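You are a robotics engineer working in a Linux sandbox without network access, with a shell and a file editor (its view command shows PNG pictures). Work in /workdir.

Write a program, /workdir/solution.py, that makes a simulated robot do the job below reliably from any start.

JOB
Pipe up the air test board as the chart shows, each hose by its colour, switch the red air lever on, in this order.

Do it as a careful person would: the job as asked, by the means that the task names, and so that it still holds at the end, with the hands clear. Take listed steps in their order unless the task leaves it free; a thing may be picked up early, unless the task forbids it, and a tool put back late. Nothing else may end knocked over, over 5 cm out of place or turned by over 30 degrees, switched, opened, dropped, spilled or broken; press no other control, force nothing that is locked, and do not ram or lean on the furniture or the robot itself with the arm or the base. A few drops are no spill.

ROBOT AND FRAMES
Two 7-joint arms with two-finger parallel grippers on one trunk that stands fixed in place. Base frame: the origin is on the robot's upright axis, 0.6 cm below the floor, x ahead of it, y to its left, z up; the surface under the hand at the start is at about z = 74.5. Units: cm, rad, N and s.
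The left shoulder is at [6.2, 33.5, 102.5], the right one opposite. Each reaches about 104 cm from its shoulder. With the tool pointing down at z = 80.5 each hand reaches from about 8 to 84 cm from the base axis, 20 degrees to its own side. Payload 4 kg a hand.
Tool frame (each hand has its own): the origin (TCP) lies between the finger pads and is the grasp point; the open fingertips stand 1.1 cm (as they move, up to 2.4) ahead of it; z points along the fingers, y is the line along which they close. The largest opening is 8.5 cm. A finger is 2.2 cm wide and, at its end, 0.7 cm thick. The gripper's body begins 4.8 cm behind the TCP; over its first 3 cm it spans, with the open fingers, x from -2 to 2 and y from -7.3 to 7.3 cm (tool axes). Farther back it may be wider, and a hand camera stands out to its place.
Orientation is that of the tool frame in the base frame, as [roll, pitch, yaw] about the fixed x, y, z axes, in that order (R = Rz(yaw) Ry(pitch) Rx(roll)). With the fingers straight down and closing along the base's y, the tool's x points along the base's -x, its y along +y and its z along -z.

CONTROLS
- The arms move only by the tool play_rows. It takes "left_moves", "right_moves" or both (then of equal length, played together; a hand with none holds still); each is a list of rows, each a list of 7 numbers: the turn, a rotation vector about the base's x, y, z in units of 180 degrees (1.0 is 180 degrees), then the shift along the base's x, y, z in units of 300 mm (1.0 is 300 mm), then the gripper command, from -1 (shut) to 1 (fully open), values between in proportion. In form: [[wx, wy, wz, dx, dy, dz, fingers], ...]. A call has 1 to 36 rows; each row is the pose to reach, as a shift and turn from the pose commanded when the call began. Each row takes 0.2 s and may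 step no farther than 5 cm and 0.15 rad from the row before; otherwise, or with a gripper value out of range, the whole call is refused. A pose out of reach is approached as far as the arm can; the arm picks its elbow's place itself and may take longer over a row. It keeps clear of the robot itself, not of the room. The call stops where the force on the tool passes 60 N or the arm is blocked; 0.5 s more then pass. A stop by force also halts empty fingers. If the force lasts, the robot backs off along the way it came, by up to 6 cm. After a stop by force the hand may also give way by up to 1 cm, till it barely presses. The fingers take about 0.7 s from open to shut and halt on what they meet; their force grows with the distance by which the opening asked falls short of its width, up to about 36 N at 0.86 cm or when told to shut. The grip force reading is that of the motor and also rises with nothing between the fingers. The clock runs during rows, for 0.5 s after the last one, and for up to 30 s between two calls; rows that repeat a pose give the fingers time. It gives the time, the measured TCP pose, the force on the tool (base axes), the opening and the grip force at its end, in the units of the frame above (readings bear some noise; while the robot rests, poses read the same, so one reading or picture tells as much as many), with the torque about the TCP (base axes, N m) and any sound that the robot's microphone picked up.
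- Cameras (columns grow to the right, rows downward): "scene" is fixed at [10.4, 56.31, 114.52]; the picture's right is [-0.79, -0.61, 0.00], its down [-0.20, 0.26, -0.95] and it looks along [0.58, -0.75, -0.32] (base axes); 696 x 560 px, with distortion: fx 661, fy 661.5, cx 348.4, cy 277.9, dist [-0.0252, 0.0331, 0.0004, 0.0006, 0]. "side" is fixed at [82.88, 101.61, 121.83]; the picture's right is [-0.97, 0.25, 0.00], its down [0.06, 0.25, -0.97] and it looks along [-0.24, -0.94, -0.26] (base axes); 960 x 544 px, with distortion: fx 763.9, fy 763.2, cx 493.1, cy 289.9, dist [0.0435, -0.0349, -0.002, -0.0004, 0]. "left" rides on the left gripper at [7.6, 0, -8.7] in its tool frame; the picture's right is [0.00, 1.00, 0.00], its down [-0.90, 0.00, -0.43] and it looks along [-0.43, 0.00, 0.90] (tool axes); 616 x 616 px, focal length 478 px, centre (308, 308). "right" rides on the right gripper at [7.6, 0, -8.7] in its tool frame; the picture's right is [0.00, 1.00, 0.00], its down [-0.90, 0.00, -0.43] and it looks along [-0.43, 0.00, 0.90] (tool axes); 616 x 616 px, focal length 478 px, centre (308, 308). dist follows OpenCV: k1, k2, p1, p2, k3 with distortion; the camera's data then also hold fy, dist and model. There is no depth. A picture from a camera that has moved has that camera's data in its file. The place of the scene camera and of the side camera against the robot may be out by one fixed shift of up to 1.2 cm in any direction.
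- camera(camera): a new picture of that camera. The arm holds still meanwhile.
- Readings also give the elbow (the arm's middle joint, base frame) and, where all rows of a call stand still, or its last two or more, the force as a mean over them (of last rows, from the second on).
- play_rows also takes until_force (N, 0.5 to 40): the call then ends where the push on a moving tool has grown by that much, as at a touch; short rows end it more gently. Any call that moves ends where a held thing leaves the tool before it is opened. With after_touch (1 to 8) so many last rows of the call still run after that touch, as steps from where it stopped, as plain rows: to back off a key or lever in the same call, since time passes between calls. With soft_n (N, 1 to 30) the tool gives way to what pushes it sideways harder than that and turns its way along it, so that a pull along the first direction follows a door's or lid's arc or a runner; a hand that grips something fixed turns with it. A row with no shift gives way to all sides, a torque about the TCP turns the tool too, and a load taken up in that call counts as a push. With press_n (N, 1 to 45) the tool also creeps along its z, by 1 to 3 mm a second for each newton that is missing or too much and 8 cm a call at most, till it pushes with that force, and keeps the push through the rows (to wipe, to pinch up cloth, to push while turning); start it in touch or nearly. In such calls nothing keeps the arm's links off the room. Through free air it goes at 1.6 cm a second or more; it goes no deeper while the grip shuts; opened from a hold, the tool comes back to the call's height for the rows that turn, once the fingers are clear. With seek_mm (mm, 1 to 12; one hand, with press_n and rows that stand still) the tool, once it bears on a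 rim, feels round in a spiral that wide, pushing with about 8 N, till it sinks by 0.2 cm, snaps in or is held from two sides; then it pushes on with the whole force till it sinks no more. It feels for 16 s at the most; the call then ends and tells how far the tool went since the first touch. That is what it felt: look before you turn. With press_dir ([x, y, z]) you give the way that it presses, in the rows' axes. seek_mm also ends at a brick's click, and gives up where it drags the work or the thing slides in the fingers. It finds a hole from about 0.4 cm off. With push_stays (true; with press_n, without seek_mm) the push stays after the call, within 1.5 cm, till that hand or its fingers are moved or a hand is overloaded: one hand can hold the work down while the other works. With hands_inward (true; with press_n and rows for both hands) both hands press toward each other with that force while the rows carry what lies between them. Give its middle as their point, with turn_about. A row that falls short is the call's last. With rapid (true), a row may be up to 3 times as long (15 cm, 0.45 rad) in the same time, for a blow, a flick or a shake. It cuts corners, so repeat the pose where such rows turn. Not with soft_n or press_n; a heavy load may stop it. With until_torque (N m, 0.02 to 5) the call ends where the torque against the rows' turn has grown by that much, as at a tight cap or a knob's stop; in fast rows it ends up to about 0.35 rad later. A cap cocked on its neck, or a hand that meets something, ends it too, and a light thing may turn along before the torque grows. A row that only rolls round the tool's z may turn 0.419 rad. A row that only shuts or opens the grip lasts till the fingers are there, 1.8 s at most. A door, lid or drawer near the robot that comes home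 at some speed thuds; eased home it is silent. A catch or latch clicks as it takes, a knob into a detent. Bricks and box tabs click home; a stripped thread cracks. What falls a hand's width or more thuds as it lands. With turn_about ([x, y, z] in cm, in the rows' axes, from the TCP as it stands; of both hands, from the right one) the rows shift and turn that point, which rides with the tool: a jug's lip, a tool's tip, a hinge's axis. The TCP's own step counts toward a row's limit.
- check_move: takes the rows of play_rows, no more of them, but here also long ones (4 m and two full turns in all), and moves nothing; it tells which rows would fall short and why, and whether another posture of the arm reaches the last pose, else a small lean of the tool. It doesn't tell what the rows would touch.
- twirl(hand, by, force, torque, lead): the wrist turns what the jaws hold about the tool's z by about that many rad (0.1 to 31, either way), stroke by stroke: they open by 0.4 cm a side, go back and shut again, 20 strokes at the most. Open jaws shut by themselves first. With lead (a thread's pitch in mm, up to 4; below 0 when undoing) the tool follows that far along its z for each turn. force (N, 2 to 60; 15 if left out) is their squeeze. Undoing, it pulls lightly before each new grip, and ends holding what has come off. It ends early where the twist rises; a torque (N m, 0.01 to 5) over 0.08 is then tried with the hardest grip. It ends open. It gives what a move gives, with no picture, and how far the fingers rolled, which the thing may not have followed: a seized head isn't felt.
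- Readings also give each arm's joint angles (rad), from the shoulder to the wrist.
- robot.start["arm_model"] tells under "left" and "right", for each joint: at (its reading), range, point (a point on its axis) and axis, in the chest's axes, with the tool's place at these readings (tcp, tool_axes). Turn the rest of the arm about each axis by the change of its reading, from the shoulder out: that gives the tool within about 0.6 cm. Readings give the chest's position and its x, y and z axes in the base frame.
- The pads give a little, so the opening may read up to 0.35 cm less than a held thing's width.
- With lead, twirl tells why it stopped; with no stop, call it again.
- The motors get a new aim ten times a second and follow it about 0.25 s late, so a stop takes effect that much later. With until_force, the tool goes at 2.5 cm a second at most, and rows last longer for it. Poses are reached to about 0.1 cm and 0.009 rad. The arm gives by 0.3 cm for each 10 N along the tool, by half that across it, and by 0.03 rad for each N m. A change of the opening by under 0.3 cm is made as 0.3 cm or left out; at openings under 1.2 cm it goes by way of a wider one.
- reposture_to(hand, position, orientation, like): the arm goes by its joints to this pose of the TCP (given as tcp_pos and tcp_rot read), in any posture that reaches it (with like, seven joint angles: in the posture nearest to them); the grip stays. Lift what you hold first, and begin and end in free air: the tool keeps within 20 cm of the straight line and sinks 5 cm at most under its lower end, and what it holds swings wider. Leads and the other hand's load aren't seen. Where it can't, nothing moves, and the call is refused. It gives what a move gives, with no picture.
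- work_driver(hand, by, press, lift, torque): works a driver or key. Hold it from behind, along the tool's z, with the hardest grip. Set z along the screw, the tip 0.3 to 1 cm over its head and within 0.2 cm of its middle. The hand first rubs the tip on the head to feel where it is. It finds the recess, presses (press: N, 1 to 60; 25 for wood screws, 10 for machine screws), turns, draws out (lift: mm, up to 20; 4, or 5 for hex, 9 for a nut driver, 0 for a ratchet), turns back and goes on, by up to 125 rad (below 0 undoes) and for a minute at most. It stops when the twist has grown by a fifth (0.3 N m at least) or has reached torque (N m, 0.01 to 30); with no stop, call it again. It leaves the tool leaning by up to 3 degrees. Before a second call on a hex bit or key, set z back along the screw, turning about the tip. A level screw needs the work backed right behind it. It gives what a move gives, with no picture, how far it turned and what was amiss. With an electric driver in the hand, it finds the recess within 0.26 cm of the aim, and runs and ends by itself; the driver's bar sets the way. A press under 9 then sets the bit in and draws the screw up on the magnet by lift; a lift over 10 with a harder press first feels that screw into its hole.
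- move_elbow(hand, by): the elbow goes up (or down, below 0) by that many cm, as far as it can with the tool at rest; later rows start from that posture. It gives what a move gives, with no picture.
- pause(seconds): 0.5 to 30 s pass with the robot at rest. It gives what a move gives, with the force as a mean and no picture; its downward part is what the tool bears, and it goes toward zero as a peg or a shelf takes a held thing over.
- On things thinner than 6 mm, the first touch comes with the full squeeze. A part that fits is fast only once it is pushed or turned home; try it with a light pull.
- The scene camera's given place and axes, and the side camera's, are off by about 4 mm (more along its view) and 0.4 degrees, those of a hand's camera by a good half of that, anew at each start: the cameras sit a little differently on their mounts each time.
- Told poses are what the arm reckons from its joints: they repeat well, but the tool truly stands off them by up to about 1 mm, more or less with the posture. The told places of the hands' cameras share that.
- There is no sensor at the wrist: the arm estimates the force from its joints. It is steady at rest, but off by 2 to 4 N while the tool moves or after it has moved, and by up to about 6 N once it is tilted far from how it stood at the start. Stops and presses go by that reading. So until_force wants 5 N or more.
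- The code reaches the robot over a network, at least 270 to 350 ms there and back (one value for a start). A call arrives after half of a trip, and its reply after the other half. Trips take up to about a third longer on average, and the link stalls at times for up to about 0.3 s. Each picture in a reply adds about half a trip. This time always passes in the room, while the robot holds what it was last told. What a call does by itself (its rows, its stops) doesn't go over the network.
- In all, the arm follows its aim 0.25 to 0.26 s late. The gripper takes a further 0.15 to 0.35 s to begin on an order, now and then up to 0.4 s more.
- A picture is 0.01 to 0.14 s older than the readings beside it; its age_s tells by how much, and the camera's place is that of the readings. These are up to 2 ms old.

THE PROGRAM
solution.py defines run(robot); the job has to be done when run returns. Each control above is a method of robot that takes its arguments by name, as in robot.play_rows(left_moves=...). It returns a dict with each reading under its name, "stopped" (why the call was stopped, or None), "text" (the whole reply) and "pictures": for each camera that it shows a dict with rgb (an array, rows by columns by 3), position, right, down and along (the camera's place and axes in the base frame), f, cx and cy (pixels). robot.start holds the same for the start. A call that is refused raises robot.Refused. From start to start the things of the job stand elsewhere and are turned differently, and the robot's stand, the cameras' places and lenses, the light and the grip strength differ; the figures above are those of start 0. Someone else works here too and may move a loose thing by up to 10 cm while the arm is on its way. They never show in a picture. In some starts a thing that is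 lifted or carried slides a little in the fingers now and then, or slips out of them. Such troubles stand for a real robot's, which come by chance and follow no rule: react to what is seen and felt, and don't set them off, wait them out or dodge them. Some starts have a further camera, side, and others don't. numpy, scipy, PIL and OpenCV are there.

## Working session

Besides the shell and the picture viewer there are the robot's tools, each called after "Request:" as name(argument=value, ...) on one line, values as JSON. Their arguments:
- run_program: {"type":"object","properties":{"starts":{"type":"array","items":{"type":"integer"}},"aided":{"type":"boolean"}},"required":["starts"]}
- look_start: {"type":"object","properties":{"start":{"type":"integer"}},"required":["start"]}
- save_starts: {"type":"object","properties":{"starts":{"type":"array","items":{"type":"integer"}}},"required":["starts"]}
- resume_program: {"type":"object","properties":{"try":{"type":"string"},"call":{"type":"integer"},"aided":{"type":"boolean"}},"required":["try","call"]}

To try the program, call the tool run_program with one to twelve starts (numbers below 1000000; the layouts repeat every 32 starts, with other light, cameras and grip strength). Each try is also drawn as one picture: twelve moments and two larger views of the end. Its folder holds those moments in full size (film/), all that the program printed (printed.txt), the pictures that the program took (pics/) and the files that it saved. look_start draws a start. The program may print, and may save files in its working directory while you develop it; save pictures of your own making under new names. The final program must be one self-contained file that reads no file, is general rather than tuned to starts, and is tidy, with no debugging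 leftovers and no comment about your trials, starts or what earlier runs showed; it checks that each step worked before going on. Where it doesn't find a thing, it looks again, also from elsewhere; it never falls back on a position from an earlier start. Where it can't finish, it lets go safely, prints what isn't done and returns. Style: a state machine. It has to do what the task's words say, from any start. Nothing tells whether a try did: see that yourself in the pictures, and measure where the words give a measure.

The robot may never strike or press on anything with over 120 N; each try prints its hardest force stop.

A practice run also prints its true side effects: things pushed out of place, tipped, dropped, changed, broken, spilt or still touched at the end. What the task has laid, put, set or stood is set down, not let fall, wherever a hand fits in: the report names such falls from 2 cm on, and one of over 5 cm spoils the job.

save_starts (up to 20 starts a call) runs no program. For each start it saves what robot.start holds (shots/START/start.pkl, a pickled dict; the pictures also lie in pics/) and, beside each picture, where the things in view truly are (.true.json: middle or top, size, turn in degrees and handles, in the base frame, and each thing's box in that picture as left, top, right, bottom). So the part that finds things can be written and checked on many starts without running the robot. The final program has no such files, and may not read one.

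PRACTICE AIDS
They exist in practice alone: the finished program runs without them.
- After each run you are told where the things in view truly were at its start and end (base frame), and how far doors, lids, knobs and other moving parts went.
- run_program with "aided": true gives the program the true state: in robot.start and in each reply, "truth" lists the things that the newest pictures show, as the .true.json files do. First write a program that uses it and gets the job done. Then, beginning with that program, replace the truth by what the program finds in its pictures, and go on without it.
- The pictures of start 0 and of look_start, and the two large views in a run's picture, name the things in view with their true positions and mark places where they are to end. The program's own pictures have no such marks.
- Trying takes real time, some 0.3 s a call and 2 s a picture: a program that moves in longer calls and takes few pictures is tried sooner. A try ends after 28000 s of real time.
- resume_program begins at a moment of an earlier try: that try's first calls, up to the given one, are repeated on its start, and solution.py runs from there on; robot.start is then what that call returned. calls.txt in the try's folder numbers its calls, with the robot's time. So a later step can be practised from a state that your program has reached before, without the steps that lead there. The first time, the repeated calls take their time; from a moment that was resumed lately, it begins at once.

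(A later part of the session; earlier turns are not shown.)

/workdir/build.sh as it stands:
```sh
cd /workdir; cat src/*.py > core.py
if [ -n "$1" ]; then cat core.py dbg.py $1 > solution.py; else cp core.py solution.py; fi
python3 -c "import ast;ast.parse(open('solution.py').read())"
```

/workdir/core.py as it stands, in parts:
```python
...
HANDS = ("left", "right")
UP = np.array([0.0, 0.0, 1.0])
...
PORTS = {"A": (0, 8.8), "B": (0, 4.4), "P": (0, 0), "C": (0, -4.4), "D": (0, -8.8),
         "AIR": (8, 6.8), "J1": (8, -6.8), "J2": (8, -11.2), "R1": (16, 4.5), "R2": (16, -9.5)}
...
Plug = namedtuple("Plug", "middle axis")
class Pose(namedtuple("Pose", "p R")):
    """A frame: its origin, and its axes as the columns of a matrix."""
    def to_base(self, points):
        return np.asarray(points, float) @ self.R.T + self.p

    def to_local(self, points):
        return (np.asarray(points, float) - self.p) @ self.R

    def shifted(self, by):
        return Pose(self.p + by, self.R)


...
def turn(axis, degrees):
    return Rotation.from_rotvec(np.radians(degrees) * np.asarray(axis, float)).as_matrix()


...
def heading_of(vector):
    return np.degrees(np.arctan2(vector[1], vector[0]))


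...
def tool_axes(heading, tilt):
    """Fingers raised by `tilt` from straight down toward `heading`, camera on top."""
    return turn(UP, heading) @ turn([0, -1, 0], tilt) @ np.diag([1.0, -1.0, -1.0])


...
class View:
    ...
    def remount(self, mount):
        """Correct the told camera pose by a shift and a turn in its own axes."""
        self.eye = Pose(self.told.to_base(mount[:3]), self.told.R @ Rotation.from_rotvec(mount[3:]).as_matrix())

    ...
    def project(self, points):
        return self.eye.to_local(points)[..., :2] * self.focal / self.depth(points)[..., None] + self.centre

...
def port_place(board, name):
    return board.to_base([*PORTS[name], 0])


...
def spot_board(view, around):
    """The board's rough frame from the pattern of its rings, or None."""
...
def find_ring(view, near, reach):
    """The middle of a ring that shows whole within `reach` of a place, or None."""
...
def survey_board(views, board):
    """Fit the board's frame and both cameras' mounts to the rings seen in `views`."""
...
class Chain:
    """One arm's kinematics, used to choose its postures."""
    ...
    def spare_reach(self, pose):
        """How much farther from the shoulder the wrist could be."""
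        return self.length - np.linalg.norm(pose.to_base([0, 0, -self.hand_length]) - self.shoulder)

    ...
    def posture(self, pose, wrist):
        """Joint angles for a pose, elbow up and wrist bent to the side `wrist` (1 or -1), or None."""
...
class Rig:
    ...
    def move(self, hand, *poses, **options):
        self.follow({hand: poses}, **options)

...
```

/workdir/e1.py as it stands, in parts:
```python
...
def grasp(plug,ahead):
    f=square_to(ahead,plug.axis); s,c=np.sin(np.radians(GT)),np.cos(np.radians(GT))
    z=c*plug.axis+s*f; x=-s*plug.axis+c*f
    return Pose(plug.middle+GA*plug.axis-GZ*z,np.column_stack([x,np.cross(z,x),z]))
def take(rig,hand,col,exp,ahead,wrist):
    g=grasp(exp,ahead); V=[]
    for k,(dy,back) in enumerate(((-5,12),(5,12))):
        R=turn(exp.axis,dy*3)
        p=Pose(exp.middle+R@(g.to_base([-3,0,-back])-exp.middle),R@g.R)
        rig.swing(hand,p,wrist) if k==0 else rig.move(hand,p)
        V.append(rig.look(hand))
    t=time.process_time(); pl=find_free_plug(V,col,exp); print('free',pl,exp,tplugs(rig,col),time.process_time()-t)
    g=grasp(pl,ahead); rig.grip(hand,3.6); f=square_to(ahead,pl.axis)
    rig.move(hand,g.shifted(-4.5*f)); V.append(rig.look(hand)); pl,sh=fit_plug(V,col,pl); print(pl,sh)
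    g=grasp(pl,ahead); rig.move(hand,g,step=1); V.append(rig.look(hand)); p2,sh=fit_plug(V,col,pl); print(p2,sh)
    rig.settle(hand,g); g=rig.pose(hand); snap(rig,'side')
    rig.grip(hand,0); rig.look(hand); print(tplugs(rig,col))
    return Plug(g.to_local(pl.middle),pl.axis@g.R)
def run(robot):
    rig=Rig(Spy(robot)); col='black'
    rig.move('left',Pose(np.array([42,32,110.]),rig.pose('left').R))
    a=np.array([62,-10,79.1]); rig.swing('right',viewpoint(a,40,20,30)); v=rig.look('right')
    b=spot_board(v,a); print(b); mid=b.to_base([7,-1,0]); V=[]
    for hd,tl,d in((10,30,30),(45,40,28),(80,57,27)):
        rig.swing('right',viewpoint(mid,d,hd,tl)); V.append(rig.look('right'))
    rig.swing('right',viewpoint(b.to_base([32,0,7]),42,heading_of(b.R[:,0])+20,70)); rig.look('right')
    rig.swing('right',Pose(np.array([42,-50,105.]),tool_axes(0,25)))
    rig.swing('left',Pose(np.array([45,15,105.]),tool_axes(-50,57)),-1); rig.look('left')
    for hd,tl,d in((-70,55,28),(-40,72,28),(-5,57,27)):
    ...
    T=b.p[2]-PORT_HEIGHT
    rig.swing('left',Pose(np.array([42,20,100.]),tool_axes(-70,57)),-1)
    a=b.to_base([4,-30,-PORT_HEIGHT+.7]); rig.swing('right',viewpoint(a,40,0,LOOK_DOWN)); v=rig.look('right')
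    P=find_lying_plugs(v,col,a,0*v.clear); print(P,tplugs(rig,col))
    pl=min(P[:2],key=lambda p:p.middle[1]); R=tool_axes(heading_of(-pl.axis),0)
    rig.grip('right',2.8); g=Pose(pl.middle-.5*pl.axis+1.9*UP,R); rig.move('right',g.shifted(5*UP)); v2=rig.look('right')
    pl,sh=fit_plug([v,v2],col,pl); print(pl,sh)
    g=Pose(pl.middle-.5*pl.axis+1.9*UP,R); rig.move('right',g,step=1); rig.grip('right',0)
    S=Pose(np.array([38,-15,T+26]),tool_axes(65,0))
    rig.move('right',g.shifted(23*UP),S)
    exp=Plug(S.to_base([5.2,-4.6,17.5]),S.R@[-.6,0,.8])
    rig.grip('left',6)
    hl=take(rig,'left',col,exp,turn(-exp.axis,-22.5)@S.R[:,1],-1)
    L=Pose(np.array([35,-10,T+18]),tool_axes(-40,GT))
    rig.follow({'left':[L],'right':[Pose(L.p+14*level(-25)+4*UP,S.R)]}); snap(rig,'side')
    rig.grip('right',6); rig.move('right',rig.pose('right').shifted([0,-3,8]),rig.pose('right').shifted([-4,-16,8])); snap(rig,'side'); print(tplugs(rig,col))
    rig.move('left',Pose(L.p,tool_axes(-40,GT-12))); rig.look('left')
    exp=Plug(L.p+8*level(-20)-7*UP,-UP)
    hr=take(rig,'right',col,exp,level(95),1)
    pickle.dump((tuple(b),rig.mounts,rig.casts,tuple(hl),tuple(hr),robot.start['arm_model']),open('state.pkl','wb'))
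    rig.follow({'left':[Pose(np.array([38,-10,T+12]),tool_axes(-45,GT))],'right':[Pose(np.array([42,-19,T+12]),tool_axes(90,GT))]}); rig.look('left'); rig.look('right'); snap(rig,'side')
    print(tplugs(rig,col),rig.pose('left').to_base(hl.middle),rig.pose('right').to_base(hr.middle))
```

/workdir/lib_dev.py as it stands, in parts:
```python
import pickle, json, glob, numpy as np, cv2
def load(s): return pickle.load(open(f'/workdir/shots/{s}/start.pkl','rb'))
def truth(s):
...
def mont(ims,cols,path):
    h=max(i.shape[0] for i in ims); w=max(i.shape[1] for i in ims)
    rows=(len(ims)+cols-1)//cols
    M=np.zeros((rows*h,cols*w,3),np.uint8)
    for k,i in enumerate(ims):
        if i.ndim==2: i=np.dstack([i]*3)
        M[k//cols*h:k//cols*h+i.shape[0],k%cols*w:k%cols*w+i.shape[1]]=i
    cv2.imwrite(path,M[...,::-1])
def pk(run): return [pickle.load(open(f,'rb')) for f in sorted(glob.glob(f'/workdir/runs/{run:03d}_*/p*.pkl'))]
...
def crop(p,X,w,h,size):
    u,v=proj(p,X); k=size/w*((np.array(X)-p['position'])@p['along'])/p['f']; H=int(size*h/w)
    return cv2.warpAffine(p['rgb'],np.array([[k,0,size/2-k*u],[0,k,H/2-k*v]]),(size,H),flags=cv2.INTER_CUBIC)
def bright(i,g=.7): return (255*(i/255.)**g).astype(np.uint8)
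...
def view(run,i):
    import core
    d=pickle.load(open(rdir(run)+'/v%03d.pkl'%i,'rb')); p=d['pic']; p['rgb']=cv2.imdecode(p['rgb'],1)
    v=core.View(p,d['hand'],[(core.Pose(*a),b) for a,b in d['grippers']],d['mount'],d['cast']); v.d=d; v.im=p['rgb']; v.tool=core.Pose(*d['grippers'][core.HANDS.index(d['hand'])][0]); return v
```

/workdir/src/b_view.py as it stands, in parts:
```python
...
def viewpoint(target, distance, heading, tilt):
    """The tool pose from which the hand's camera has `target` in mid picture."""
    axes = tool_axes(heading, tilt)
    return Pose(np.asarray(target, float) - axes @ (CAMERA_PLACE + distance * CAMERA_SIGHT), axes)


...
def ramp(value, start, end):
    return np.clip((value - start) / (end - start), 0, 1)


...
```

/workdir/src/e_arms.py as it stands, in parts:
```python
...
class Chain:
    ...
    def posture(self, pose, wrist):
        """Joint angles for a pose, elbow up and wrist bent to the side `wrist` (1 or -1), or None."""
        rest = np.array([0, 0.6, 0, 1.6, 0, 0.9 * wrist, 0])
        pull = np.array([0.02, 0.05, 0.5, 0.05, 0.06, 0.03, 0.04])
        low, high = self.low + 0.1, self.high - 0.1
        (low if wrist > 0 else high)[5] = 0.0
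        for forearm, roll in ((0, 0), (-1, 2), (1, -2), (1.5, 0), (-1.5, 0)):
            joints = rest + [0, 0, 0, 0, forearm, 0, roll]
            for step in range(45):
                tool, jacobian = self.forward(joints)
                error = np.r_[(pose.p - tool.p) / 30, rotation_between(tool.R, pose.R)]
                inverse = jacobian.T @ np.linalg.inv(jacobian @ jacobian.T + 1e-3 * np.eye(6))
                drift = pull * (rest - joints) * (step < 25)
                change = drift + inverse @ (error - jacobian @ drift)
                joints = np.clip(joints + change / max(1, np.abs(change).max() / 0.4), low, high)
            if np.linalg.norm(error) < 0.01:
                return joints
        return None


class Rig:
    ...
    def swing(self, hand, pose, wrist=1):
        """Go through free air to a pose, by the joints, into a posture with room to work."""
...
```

Request:
run_program(starts=[0], aided=true)

```text
start 0: the program crashed; ended at 103 s after 32 calls; force stops 0; side effects: ab black hose b is still touched; picture: runs/006_start0/film.png
truly, at the start (base frame, cm): yellow hose middle [66.0, 4.0, 75.0]; yellow hose plug middle [57.0, 6.8, 75.2], turned -90.0 degrees; yellow hose plug middle [57.0, 1.2, 75.2], turned -90.0 degrees; blue hose middle [53.2, 11.3, 75.2]; blue hose plug middle [44.6, 14.2, 75.2], turned -96.0 degrees; blue hose plug middle [44.0, 8.7, 75.2], turned -96.0 degrees; green hose middle [61.4, 13.7, 75.0]; green hose plug middle [53.5, 18.6, 75.2], turned -105.0 degrees; green hose plug middle [52.0, 13.2, 75.2], turned -105.0 degrees; red hose middle [70.4, -40.5, 75.0]; red hose plug middle [61.0, -39.8, 75.2], turned -77.0 degrees; red hose plug middle [62.3, -45.3, 75.2], turned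 -77.0 degrees; black hose middle [61.9, -56.1, 75.0]; black hose plug middle [55.0, -49.7, 75.2], turned -116.0 degrees; black hose plug middle [52.6, -54.7, 75.2], turned -116.0 degrees; red air lever middle [63.8, -8.2, 80.6], turned to 0.0 degrees (shut 0.0, open 90.0)
truly, at the end (base frame, cm): yellow hose middle [66.0, 4.0, 75.0]; yellow hose plug middle [57.0, 6.8, 75.2], turned -90.0 degrees; yellow hose plug middle [57.0, 1.2, 75.2], turned -90.0 degrees; blue hose middle [53.2, 11.3, 75.2]; blue hose plug middle [44.6, 14.2, 75.2], turned -96.0 degrees; blue hose plug middle [44.0, 8.7, 75.2], turned -96.0 degrees; green hose middle [61.4, 13.7, 75.0]; green hose plug middle [53.5, 18.6, 75.2], turned -105.0 degrees; green hose plug middle [52.0, 13.2, 75.2], turned -105.0 degrees; red hose middle [70.4, -40.5, 75.0]; red hose plug middle [61.0, -39.8, 75.2], turned -77.0 degrees; red hose plug middle [62.3, -45.3, 75.2], turned -77.0 degrees; black hose middle [40.5, -5.7, 93.5]; black hose plug middle [35.5, -7.7, 82.5], turned -60.0 degrees; black hose plug middle [37.8, -15.6, 99.0], turned -25.0 degrees; red air lever middle [63.8, -8.2, 80.6], turned to 0.0 degrees (shut 0.0, open 90.0)
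truly, parts that move: red air lever turns from 0 (shut) to 90 (open) degrees: 0 at the start, 0 to 0 on the way, 0 at the end
0 l [63.38, -18.73, 98.63] F [-0.4, -1.5, 2.4] op 8.52 q [ 1.04  0.96 -0.05  1.42 -1.23 -1.08  0.74] 
  #22 view 9 left
Pose(p=array([ 53.4 , -18.01,  79.32]), R=array([[ 1.  ,  0.07,  0.  ],
       [-0.07,  1.  ,  0.  ],
       [ 0.  ,  0.  ,  1.  ]])) {'left': array([ 0.18,  0.13,  0.12, -0.  ,  0.  , -0.  ]), 'right': array([ 0.11, -0.02,  0.38,  0.  , -0.  , -0.  ])} 0.552369133
  #23 repo t82 l [42.0, 20.01, 100.03] F [-1.1, 1.8, 0.8] op 8.52 q [-0.37  0.28  0.04  2.26  1.95 -1.14 -0.65] 
  #24 repo t84 r [52.19, -48.16, 104.29] F [-2.4, -0.4, 0.1] op 8.52 q [-0.43  0.17  0.    1.79 -0.26  0.79  0.58] 
  #25 view 10 right
[Plug(middle=array([ 55.07, -49.73,  75.41]), axis=array([-0.9 ,  0.44,  0.  ])), Plug(middle=array([ 52.64, -54.77,  75.41]), axis=array([-0.89,  0.45,  0.  ])), Plug(middle=array([ 51.37, -27.6 ,  75.41]), axis=array([-1.  ,  0.06,  0.  ])), Plug(middle=array([ 53.4 , -27.49,  75.42]), axis=array([ 1.  , -0.05,  0.  ]))] [(array([ 55. , -49.7,  75.2]), -116.0, 90), (array([ 52.6, -54.7,  75.2]), -116.0, 90)]
  #26 play t87 r [52.2, -48.21, 104.24] F [-1.6, 0.0, 0.5] op 2.84 q [-0.43  0.17  0.    1.79 -0.26  0.79  0.58] 
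  #27 play t90 r [53.05, -55.04, 82.3] F [-0.1, 1.0, -0.3] op 2.84 q [-0.33  0.73  0.18  1.55 -0.16  0.87  0.11] 
  #28 view 11 right
Plug(middle=array([ 52.6 , -54.82,  75.11]), axis=array([-0.9 ,  0.44, -0.04])) 0.7931034482758621
  #29 play t92 r [53.04, -54.97, 77.02] F [1.0, 0.4, -0.5] op 2.84 q [-0.34  0.82  0.17  1.59 -0.18  0.75  0.11] 
  #30 play t94 r [53.04, -54.97, 77.02] F [1.1, 0.3, -0.3] op 1.39 q [-0.34  0.82  0.17  1.59 -0.18  0.75  0.12] 
  #31 play t101 r [37.96, -15.02, 100.8] F [2.0, -1.0, -2.7] op 1.39 q [ 0.23  0.2  -0.33  1.77  0.06  1.18  0.56] 
  #32 play t103 l [42.01, 20.0, 100.04] F [-0.1, 0.8, 0.8] op 6.04 q [-0.37  0.29  0.04  2.26  1.96 -1.15 -0.66] 
Traceback (most recent call last):
  File "solution.py", line 678, in run
    hl=take(rig,'left',col,exp,turn(-exp.axis,-22.5)@S.R[:,1],-1)
  File "solution.py", line 643, in take
    rig.swing(hand,p,wrist) if k==0 else rig.move(hand,p)
    ~~~~~~~~~^^^^^^^^^^^^^^
  File "solution.py", line 589, in swing
    raise Setback(f"a pose is out of the {hand} hand's reach")
<run_path>.Setback: a pose is out of the left hand's reach
```

```bash
cd /workdir; cat > m5.py <<'E'
from lib_dev import *
from core import *
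import sys
V=[view(6,i) for i in (1,2,3,6,7,8)]; b=spot_board(view(6,0),np.array([62,-10,79.1]))
b,m=survey_board(V,b); print(b.p,m)
S=[]
for v in V:
    v.remount(m[v.hand]); r={n:find_ring(v,port_place(b,n),.5) for n in PORTS}
    S.append([(list(PORTS).index(n),v.project(x)) for n,x in r.items() if x is not None])
    print(v.hand,*[n+str(np.round((b.to_local(x)[:2]-PORTS[n])*100).astype(int)) for n,x in r.items() if x is not None])
L=np.array([[*p,0] for p in PORTS.values()])
for fs,ss,ls in((1e-6,1e-6,1e-6),(.02,1e-6,1e-6),(1e-6,.02,1e-6),(.02,.02,1e-6),(.02,1e-6,.1)):
  def res(x):
    F=Pose(b.p+x[:3],turn(UP,x[3])@b.R); o=[]
    for v,s in zip(V,S):
        k=HANDS.index(v.hand); v.remount(x[4+6*k:10+6*k]); v.focal=477.9*(1+x[16+k])
        for j,px in s:
            u=v.project(F.to_base(L[j]*(1+x[18])))-v.centre
            o.append(u*(1+x[19+k]*(u@u)/478**2)+v.centre-px)
    return np.r_[np.concatenate(o),x[4:16]/np.tile([.2,.2,.3,.004,.004,.004],2),x[16:18]/fs,x[18]/ss,x[19:]/ls]
  r=least_squares(res,np.zeros(21),x_scale='jac'); print(b.p+r.x[:3],r.x[4:7],r.x[10:13],r.x[16:]*100,np.std(r.fun))
mont([cv2.resize(view(6,i).im,(500,500)) for i in (4,9,8)],3,'v/a.png')
E
python3 m5.py
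python3 - <<'E'
s=open('/workdir/e1.py').read()
a=s.index("    rig.move('left',Pose(np.array([42,32"); b=s.index("    S=Pose(np.array([38,-15")
s=s[:a]+'''    b=Pose(np.array([53.4,-18.01,79.2]),turn(UP,-4.3)); T=74.55; rig.jaws['right']=-1.
    rig.mounts=MOUNTS
'''+s[b:]
s=s.replace("[38,-15,T+26]","[42,-29,T+26]").replace("g.shifted(23*UP),S","S").replace("((-5,12),(5,12))","((-5,10),(5,10))").replace("[35,-10,T+18]","[35,-18,T+18]").replace("[38,-10,","[38,-14,").replace("[42,-19,","[42,-23,")
import sys; sys.path.insert(0,'/workdir')
from lib_dev import *
from core import *
V=[view(6,i) for i in (1,2,3,6,7,8)]; b=spot_board(view(6,0),np.array([62,-10,79.1])); b,m=survey_board(V,b)
s=s.replace('-4.3',str(heading_of(b.R[:,0])))
s="MOUNTS={%s}\n"%','.join("'%s':np.array(%s)"%(h,m[h].round(5).tolist()) for h in m)+s
open('/workdir/e2.py','w').write(s)
E
sh build.sh e2.py; tail -4 runs/006*/calls.txt | cut -c1-200
```

```text
[ 53.4  -18.01  79.32] {'left': array([ 0.18,  0.13,  0.12, -0.  ,  0.  , -0.  ]), 'right': array([ 0.11, -0.02,  0.38,  0.  , -0.  , -0.  ])}
right B[ 3 -4] P[ 3 -4] C[ 3 -4] D[ 3 -3] AIR[ 4 -5] J1[ 2 -4] J2[ 2 -3] R1[ 2 -6] R2[ 0 -4]
right A[-1  2] B[-1  2] P[-1  2] C[-1  2] D[-2  0] AIR[-1  1] J1[-1  1] R1[-2  0] R2[-2  1]
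right A[-1 -4] B[-1 -3] P[-2 -1] C[-2  0] D[-2  0] AIR[-1 -3] J1[-1  0] J2[-1  0] R1[-3 -3]
left A[-2  3] B[-2  3] P[-2  4] C[-2  5] D[-2  5] AIR[-3  2] J1[-3  3] J2[-3  3] R1[-2  2] R2[-2  1]
left A[0 0] B[0 1] P[1 1] C[2 1] D[2 0] AIR[2 0] J1[ 3 -1] J2[ 4 -3] R1[ 6 -1] R2[ 8 -5]
left B[ 2 -1] P[ 2 -1] C[3 0] AIR[ 1 -1] J1[3 1] J2[3 1] R1[3 1] R2[5 1]
[ 53.4  -18.01  79.32] [0.17 0.13 0.12] [ 0.11 -0.02  0.36] [0. 0. 0. 0. 0.] 0.3998708709360763
[ 53.4  -18.01  79.31] [0.17 0.14 0.07] [ 0.11 -0.02  0.26] [0.25 0.42 0.   0.   0.  ] 0.39641098958421456
[ 53.35 -17.99  79.31] [ 0.18  0.14 -0.08] [ 0.11 -0.02  0.16] [-0.   -0.    0.78  0.    0.  ] 0.3883649470346398
[ 53.34 -17.99  79.31] [ 0.18  0.14 -0.08] [ 0.11 -0.02  0.17] [-0.1  -0.1   0.86  0.    0.  ] 0.38818992143431263
[ 53.4  -18.01  79.31] [0.17 0.14 0.01] [ 0.1  -0.02  0.23] [0.24 0.35 0.   1.73 1.7 ] 0.38887072536505196
29 92.2 s play_rows
30 94.4 s play_rows
31 100.8 s play_rows
32 102.6 s play_rows
```

View /workdir/v/a.png

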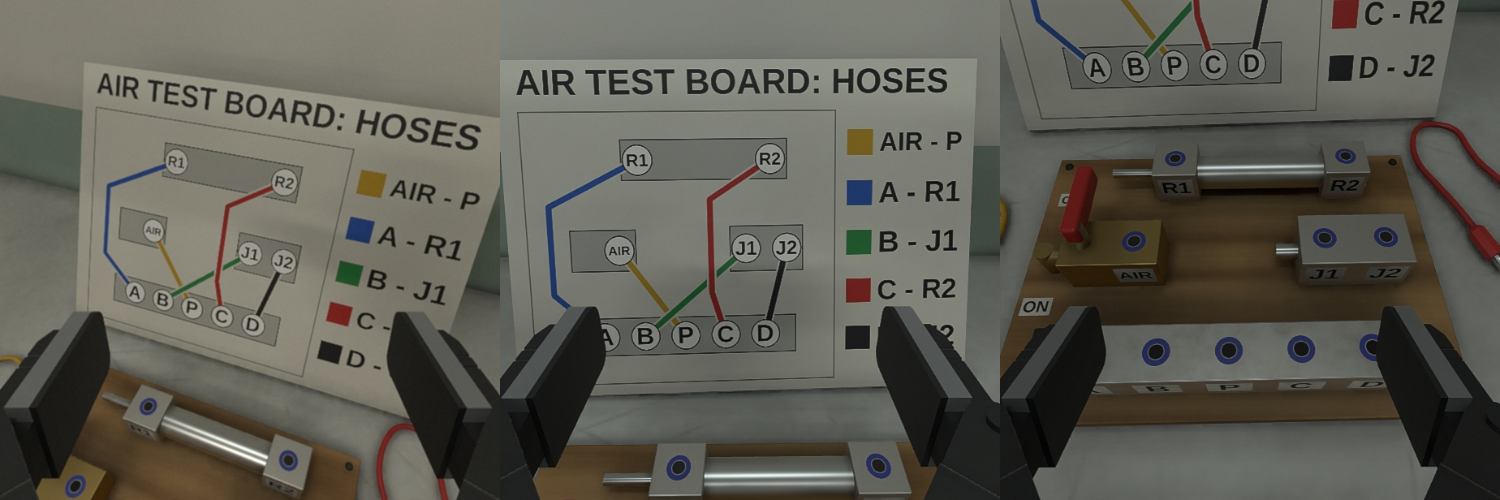

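Request:
resume_program(try="006_start0", call=32, aided=true)

```text
start 0: the program crashed; ended at 106 s after 2 calls; force stops 0; side effects: ab black hose b is still touched; picture: runs/007_start0/film.png
truly, at the start (base frame, cm): yellow hose middle [66.0, 4.0, 75.0]; yellow hose plug middle [57.0, 6.8, 75.2], turned -90.0 degrees; yellow hose plug middle [57.0, 1.2, 75.2], turned -90.0 degrees; blue hose middle [53.2, 11.3, 75.2]; blue hose plug middle [44.6, 14.2, 75.2], turned -96.0 degrees; blue hose plug middle [44.0, 8.7, 75.2], turned -96.0 degrees; green hose middle [61.4, 13.7, 75.0]; green hose plug middle [53.5, 18.6, 75.2], turned -105.0 degrees; green hose plug middle [52.0, 13.2, 75.2], turned -105.0 degrees; red hose middle [70.4, -40.5, 75.0]; red hose plug middle [61.0, -39.8, 75.2], turned -77.0 degrees; red hose plug middle [62.3, -45.3, 75.2], turned -77.0 degrees; black hose middle [61.9, -56.1, 75.0]; black hose plug middle [55.0, -49.7, 75.2], turned -116.0 degrees; black hose plug middle [52.6, -54.7, 75.2], turned -116.0 degrees; red air lever middle [63.8, -8.2, 80.6], turned to 0.0 degrees (shut 0.0, open 90.0)
truly, at the end (base frame, cm): yellow hose middle [66.0, 4.0, 75.0]; yellow hose plug middle [57.0, 6.8, 75.2], turned -90.0 degrees; yellow hose plug middle [57.0, 1.2, 75.2], turned -90.0 degrees; blue hose middle [53.2, 11.3, 75.2]; blue hose plug middle [44.6, 14.2, 75.2], turned -96.0 degrees; blue hose plug middle [44.0, 8.7, 75.2], turned -96.0 degrees; green hose middle [61.4, 13.7, 75.0]; green hose plug middle [53.5, 18.6, 75.2], turned -105.0 degrees; green hose plug middle [52.0, 13.2, 75.2], turned -105.0 degrees; red hose middle [70.4, -40.5, 75.0]; red hose plug middle [61.0, -39.8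, 75.2], turned -77.0 degrees; red hose plug middle [62.3, -45.3, 75.2], turned -77.0 degrees; black hose middle [44.5, -19.6, 93.2]; black hose plug middle [39.7, -22.0, 82.2], turned -59.0 degrees; black hose plug middle [41.8, -29.4, 98.7], turned -25.0 degrees; red air lever middle [63.8, -8.2, 80.6], turned to 0.0 degrees (shut 0.0, open 90.0)
truly, parts that move: red air lever turns from 0 (shut) to 90 (open) degrees: 0 at the start, 0 to 0 on the way, 0 at the end
  #1 play t105 r [42.02, -28.94, 100.52] F [-1.6, 1.6, -0.6] op 1.39 q [-0.05  0.18 -0.19  1.8   0.04  1.16  0.98] 
  #2 play t106 l [41.99, 20.01, 100.05] F [0.1, 0.3, 0.8] op 6.04 q [-0.37  0.29  0.04  2.26  1.96 -1.15 -0.66] 
Traceback (most recent call last):
  File "solution.py", line 661, in run
    hl=take(rig,'left',col,exp,turn(-exp.axis,-22.5)@S.R[:,1],-1)
  File "solution.py", line 644, in take
    rig.swing(hand,p,wrist) if k==0 else rig.move(hand,p)
    ~~~~~~~~~^^^^^^^^^^^^^^
  File "solution.py", line 589, in swing
    raise Setback(f"a pose is out of the {hand} hand's reach")
<run_path>.Setback: a pose is out of the left hand's reach
```

```bash
cd /workdir; cat > m6.py <<'E'
from lib_dev import *
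from core import *
exec(open('e1.py').read().split('def take')[0])
d=load(0); c=Chain(d,'left')
for psi in (65,45,85):
  S=Pose(np.array([42,-29,100.5]),tool_axes(psi,0)); exp=Plug(S.to_base([5.2,-4.6,17.5]),S.R@[-.6,0,.8])
  g=grasp(exp,turn(-exp.axis,-22.5)@S.R[:,1]); print(psi,g.p,g.R.T.ravel(),c.spare_reach(g),c.posture(g,-1),c.posture(g,1))
  for dy,back in((-5,10),(5,10)):
    R=turn(exp.axis,dy*3); p=Pose(exp.middle+R@(g.to_base([-3,0,-back])-exp.middle),R@g.R)
    print('  ',p.p,p.R[:,2],c.length-c.spare_reach(p),c.posture(p,-1),c.posture(p,1))
E
python3 m6.py
```

```text
65 [ 39.75 -20.74  84.13] [ 0.6   0.09  0.8  -0.66 -0.51  0.55  0.46 -0.86 -0.24] 37.90048130298963 [ 0.89  1.07 -0.07  2.18  0.14 -1.42 -0.53] None
   [ 31.78 -14.16  85.84] [ 0.58 -0.73 -0.37] 26.84827564930326 None None
   [ 35.54 -11.26  82.68] [ 0.29 -0.95 -0.13] 30.04249719456177 [ 0.58  1.29 -0.05  2.35  0.68 -1.8  -0.15] [ 0.67  1.29  0.05  2.36 -2.49  1.87  2.9 ]
45 [ 42.71 -20.47  84.13] [ 0.59 -0.12  0.8  -0.79 -0.25  0.55  0.14 -0.96 -0.24] 31.63029734405969 [ 0.59  1.07 -0.05  1.96  0.83 -1.22 -0.66] [ 0.66  1.06  0.04  1.97 -2.32  1.27  2.43]
   [ 37.47 -11.56  85.84] [ 0.29 -0.88 -0.37] 28.932070475336808 [ 0.6   0.91 -0.07  2.39  0.55 -1.29 -0.55] [ 0.75  0.91  0.13  2.39 -2.56  1.38  2.45]
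   [ 42.   -10.12  82.68] [-0.05 -0.99 -0.13] 42.612934428671814 [ 0.32  1.19  0.01  1.93  1.3  -1.44 -0.52] [-0.45  1.86 -1.28  1.91  0.04  0.1   1.42]
85 [ 37.06 -22.01  84.13] [ 0.53  0.29  0.8  -0.45 -0.7   0.55  0.72 -0.65 -0.24] 35.46001538481816 [ 1.27  1.06 -0.07  2.1  -0.58 -1.38 -0.57] [ 0.7   1.39 -0.91  2.08  2.83  1.77 -2.95]
   [ 27.32 -18.55  85.84] [ 0.79 -0.49 -0.37] 37.563060991279265 [ 1.61  0.91 -0.06  2.12 -1.15 -1.19 -0.56] [ 2.44  1.42  1.27  2.15 -2.95  0.23  0.74]
   [ 29.87 -14.54  82.68] [ 0.6  -0.79 -0.13] 28.86519027525631 None None
```

```bash
cd /workdir; python3 - <<'E'
s=open('src/e_arms.py').read()
s=s.replace("""                inverse = jacobian.T @ np.linalg.inv(jacobian @ jacobian.T + 1e-3 * np.eye(6))
""","""                eased = jacobian * (0.02 + ramp(np.minimum(joints - low, high - joints), 0, 0.3))
                inverse = eased.T @ np.linalg.inv(eased @ jacobian.T + 1e-3 * np.eye(6))
""")
open('src/e_arms.py','w').write(s)
s=open('e2.py').read()
a=s.index("    for k,(dy,back)"); b=s.index("        rig.swing(hand,p,wrist)")
s=s[:a]+"""    for k,hd in enumerate((-105,-75) if hand=='left' else (75,105)):
        p=viewpoint(exp.middle,22,hd,70)
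"""+s[b:]
s=s.replace("[42,-29,T+26]),tool_axes(65,0)","[40,-24,T+26]),tool_axes(42,0)")
open('e2.py','w').write(s)
E
sh build.sh e2.py; python3 m6.py | head -3
```

```text
65 [ 39.75 -20.74  84.13] [ 0.6   0.09  0.8  -0.66 -0.51  0.55  0.46 -0.86 -0.24] 37.90048130298963 [ 0.89  1.07 -0.07  2.18  0.14 -1.42 -0.53] None
   [ 31.78 -14.16  85.84] [ 0.58 -0.73 -0.37] 26.84827564930326 None None
   [ 35.54 -11.26  82.68] [ 0.29 -0.95 -0.13] 30.04249719456177 [ 0.55  1.29 -0.08  2.35  0.69 -1.78 -0.13] [ 0.72  1.29  0.1   2.36 -2.51  1.91  2.84]
```

Request:
resume_program(try="006_start0", call=32, aided=true)

```text
start 0: the program ran to its end; ended at 156 s after 40 calls; force stops 0; side effects: ab black hose a is still touched; ab black hose b is still touched; picture: runs/008_start0/film.png
truly, at the start (base frame, cm): yellow hose middle [66.0, 4.0, 75.0]; yellow hose plug middle [57.0, 6.8, 75.2], turned -90.0 degrees; yellow hose plug middle [57.0, 1.2, 75.2], turned -90.0 degrees; blue hose middle [53.2, 11.3, 75.2]; blue hose plug middle [44.6, 14.2, 75.2], turned -96.0 degrees; blue hose plug middle [44.0, 8.7, 75.2], turned -96.0 degrees; green hose middle [61.4, 13.7, 75.0]; green hose plug middle [53.5, 18.6, 75.2], turned -105.0 degrees; green hose plug middle [52.0, 13.2, 75.2], turned -105.0 degrees; red hose middle [70.4, -40.5, 75.0]; red hose plug middle [61.0, -39.8, 75.2], turned -77.0 degrees; red hose plug middle [62.3, -45.3, 75.2], turned -77.0 degrees; black hose middle [61.9, -56.1, 75.0]; black hose plug middle [55.0, -49.7, 75.2], turned -116.0 degrees; black hose plug middle [52.6, -54.7, 75.2], turned -116.0 degrees; red air lever middle [63.8, -8.2, 80.6], turned to 0.0 degrees (shut 0.0, open 90.0)
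truly, at the end (base frame, cm): yellow hose middle [66.0, 4.0, 75.0]; yellow hose plug middle [57.0, 6.8, 75.2], turned -90.0 degrees; yellow hose plug middle [57.0, 1.2, 75.2], turned -90.0 degrees; blue hose middle [53.2, 11.3, 75.2]; blue hose plug middle [44.6, 14.2, 75.2], turned -96.0 degrees; blue hose plug middle [44.0, 8.7, 75.2], turned -96.0 degrees; green hose middle [61.4, 13.7, 75.0]; green hose plug middle [53.5, 18.6, 75.2], turned -105.0 degrees; green hose plug middle [52.0, 13.2, 75.2], turned -105.0 degrees; red hose middle [70.4, -40.5, 75.0]; red hose plug middle [61.0, -39.8, 75.2], turned -77.0 degrees; red hose plug middle [62.3, -45.3, 75.2], turned -77.0 degrees; black hose middle [40.7, -18.2, 93.5]; black hose plug middle [38.6, -14.7, 84.7], turned -59.0 degrees; black hose plug middle [42.0, -22.1, 84.6], turned -51.0 degrees; red air lever middle [63.8, -8.2, 80.6], turned to 0.0 degrees (shut 0.0, open 90.0)
truly, parts that move: red air lever turns from 0 (shut) to 90 (open) degrees: 0 at the start, 0 to 0 on the way, 0 at the end
.0, 92.6] F [0.4, 1.0, 0.5] op 1.45 q [ 1.81  0.65  0.71  2.17 -0.41 -0.41 -0.25] 
  #17 play t126 r [47.74, -23.95, 96.5] F [-0.7, 2.1, -0.5] op 1.36 q [ 0.09  0.37 -0.17  1.69  0.07  1.09  0.45] 
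  #19 play t128 r [47.68, -23.9, 96.53] F [0.1, 2.0, 0.3] op 6.0 q [ 0.09  0.37 -0.17  1.69  0.07  1.1   0.45] 
  #20 play t131 r [43.66, -39.91, 104.56] F [-0.1, 0.8, -0.1] op 6.0 q [-0.24  0.19 -0.06  1.65  0.01  1.3   0.9 ] 
[(array([ 35.6, -18.7,  90.7]), -53.0, 1), (array([ 37.1, -22.2,  87.6]), -50.0, 20)]
  #22 play t133 l [35.02, -17.96, 92.6] F [0.6, -1.7, 0.2] op 1.45 q [ 1.76  0.57  0.73  2.02 -0.38 -0.03 -0.18] 
  #23 view 5 left
  #24 repo t140 r [39.98, -30.18, 91.16] F [-0.8, -3.2, 0.1] op 6.0 q [-0.97  0.81 -0.29  2.13 -0.92  1.17  2.82] 
  #25 view 6 right
  #26 play t142 r [45.06, -30.18, 91.18] F [-1.1, -4.4, -0.5] op 6.0 q [-0.69  0.99 -0.33  1.54 -0.59  1.55  2.52] 
  #27 view 7 right
free Plug(middle=array([ 38.22, -22.82,  86.26]), axis=array([-0.22,  0.33, -0.92])) Plug(middle=array([ 42.52, -20.74,  85.55]), axis=array([-0., -0., -1.])) [(array([ 35.4, -18.4,  90.5]), -54.0, 13), (array([ 38.1, -22.7,  86. ]), -46.0, 23)] 0.09708056600000003
  #28 play t145 r [45.04, -30.2, 91.19] F [-1.1, -4.4, -0.3] op 3.6 q [-0.69  0.98 -0.33  1.54 -0.59  1.55  2.52] 
  #29 play t146 r [38.63, -28.58, 86.0] F [-0.5, -3.8, 1.5] op 3.6 q [-0.78  1.09 -0.26  1.82 -0.68  1.39  2.59] 
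  #30 view 8 right
Plug(middle=array([ 38.23, -22.78,  86.19]), axis=array([-0.22,  0.33, -0.92])) 0.8846153846153846
  #31 play t149 r [38.66, -24.27, 87.34] F [-0.7, -5.1, 0.4] op 3.6 q [-0.74  1.05 -0.31  1.91 -0.74  1.31  2.6 ] 
  #32 view 9 right
Plug(middle=array([ 38.24, -22.75,  86.17]), axis=array([-0.22,  0.34, -0.92])) 0.6923076923076923
  #33 play t150 r [38.64, -24.28, 87.44] F [-0.2, -5.1, 0.3] op 3.6 q [-0.74  1.06 -0.3   1.9  -0.74  1.31  2.59] 
  #35 play t153 r [38.63, -24.27, 87.44] F [-0.2, -5.1, 0.3] op 1.48 q [-0.74  1.06 -0.3   1.9  -0.74  1.32  2.59] 
  #36 view 10 right
[(array([ 35.4, -18.4,  90.5]), -54.0, 13), (array([ 38.2, -22.7,  86. ]), -47.0, 23)]
  #37 play t155 l [37.95, -14.08, 86.49] F [-0.3, 0.5, -1.6] op 1.45 q [ 1.44  0.74  0.42  2.3  -0.17 -0.79 -0.3 ] 
  #37 play t155 r [41.99, -23.08, 86.49] F [-2.4, -2.5, -0.8] op 1.48 q [-0.64  0.79 -0.31  2.04 -0.84  0.99  2.65] 
  #38 view 11 left
  #39 view 12 right
[(array([ 38.6, -14.7,  84.7]), -59.0, 1), (array([ 42. , -22.1,  84.6]), -51.0, 1)] [ 38.59 -14.77  84.72] [ 41.97 -22.11  84.74]
```

```bash
cd /workdir; head -22 runs/008*/printed.txt | cut -c1-250; python3 -c "
from lib_dev import *
P=pk(8)
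ims=[cv2.resize(view(8,i).im,(460,460)) for i in (0,2,3,4,6,8,11,12)]
ims+=[crop(p,p['poses']['left'][0]+[3,-3,4],44,44,460) for p in (P[0],P[1],P[3],P[4])]
mont([bright(i) for i in ims],4,'v/a.png')
"
```

```text
  #1 play t104 r [39.98, -23.95, 100.55] F [-1.5, 2.3, -0.3] op 1.36 q [ 0.09  0.16 -0.19  1.83  0.04  1.16  0.44] 
  #2 play t106 l [41.99, 20.02, 100.05] F [0.1, 0.6, 0.9] op 6.04 q [-0.37  0.29  0.04  2.26  1.96 -1.15 -0.66] 
  #3 repo t108 l [43.32, -7.68, 88.66] F [-0.6, 3.0, -0.8] op 6.04 q [ 0.29  0.92  0.03  1.79  1.7  -1.27 -0.45] 
  #4 view 0 left
  #5 play t111 l [38.23, -7.55, 88.64] F [-1.0, 2.0, 1.6] op 6.04 q [ 0.43  0.84 -0.03  2.41  0.82 -1.28  0.11] 
  #6 view 1 left
free Plug(middle=array([ 40.72, -16.61,  82.2 ]), axis=array([-0.45, -0.28, -0.85])) Plug(middle=array([ 40.79, -17.1 ,  83.05]), axis=array([-0.45, -0.4 , -0.8 ])) [(array([ 40.6, -16.6,  82.1]), -82.0, 33), (array([ 39.6, -24.3,  98.7]), -48.0, 90)
  #7 play t113 l [38.26, -7.6, 88.65] F [-0.3, 2.4, 1.3] op 3.64 q [ 0.43  0.85 -0.03  2.41  0.82 -1.28  0.11] 
  #8 play t115 l [39.61, -10.93, 82.86] F [-1.5, 2.7, 0.5] op 3.64 q [ 0.32  1.01 -0.15  2.13  1.1  -1.09 -0.53] 
  #9 view 2 left
Plug(middle=array([ 40.7 , -16.57,  82.24]), axis=array([-0.45, -0.29, -0.84])) 0.896551724137931
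  #10 play t118 l [41.08, -15.28, 83.65] F [-1.5, 3.0, -0.4] op 3.64 q [ 0.37  1.01 -0.2   2.02  1.07 -1.02 -0.61] 
  #11 view 3 left
Plug(middle=array([ 40.7 , -16.58,  82.24]), axis=array([-0.45, -0.29, -0.84])) 0.896551724137931
  #12 play t119 l [41.14, -15.01, 83.45] F [-1.9, 2.3, 0.8] op 3.64 q [ 0.37  1.01 -0.2   2.03  1.06 -1.02 -0.59] 
  #13 play t120 l [41.21, -15.17, 83.58] F [-1.8, 2.2, 0.8] op 3.64 q [ 0.36  1.02 -0.2   2.02  1.07 -1.03 -0.6 ] 
  #15 play t123 l [41.18, -15.16, 83.55] F [-1.7, 2.1, 0.7] op 1.45 q [ 0.36  1.02 -0.2   2.02  1.07 -1.03 -0.6 ] 
  #16 view 4 left
[(array([ 40.6, -16.6,  82.1]), -82.0, 33), (array([ 39.6, -24.3,  98.7]), -48.0, 90)]
  #17 play t126 l [34.95, -18.0, 92.6] F [0.4, 1.0, 0.5] op 1.45 q [ 1.81  0.65  0.71  2.17 -0.41 -0.41 -0.25] 
  #17 play t126 r [47.74, -23.95, 96.5] F [-0.7, 2.1, -0.5] op 1.36 q [ 0.09  0.37 -0.17  1.69  0.07  1.09  0.45] 
  #19 play t128 r [47.68, -23.9, 96.53] F [0.1, 2.0, 0.3] op 6.0 q [ 0.09  0.37 -0.17  1.69  0.07  1.1   0.45] 
```

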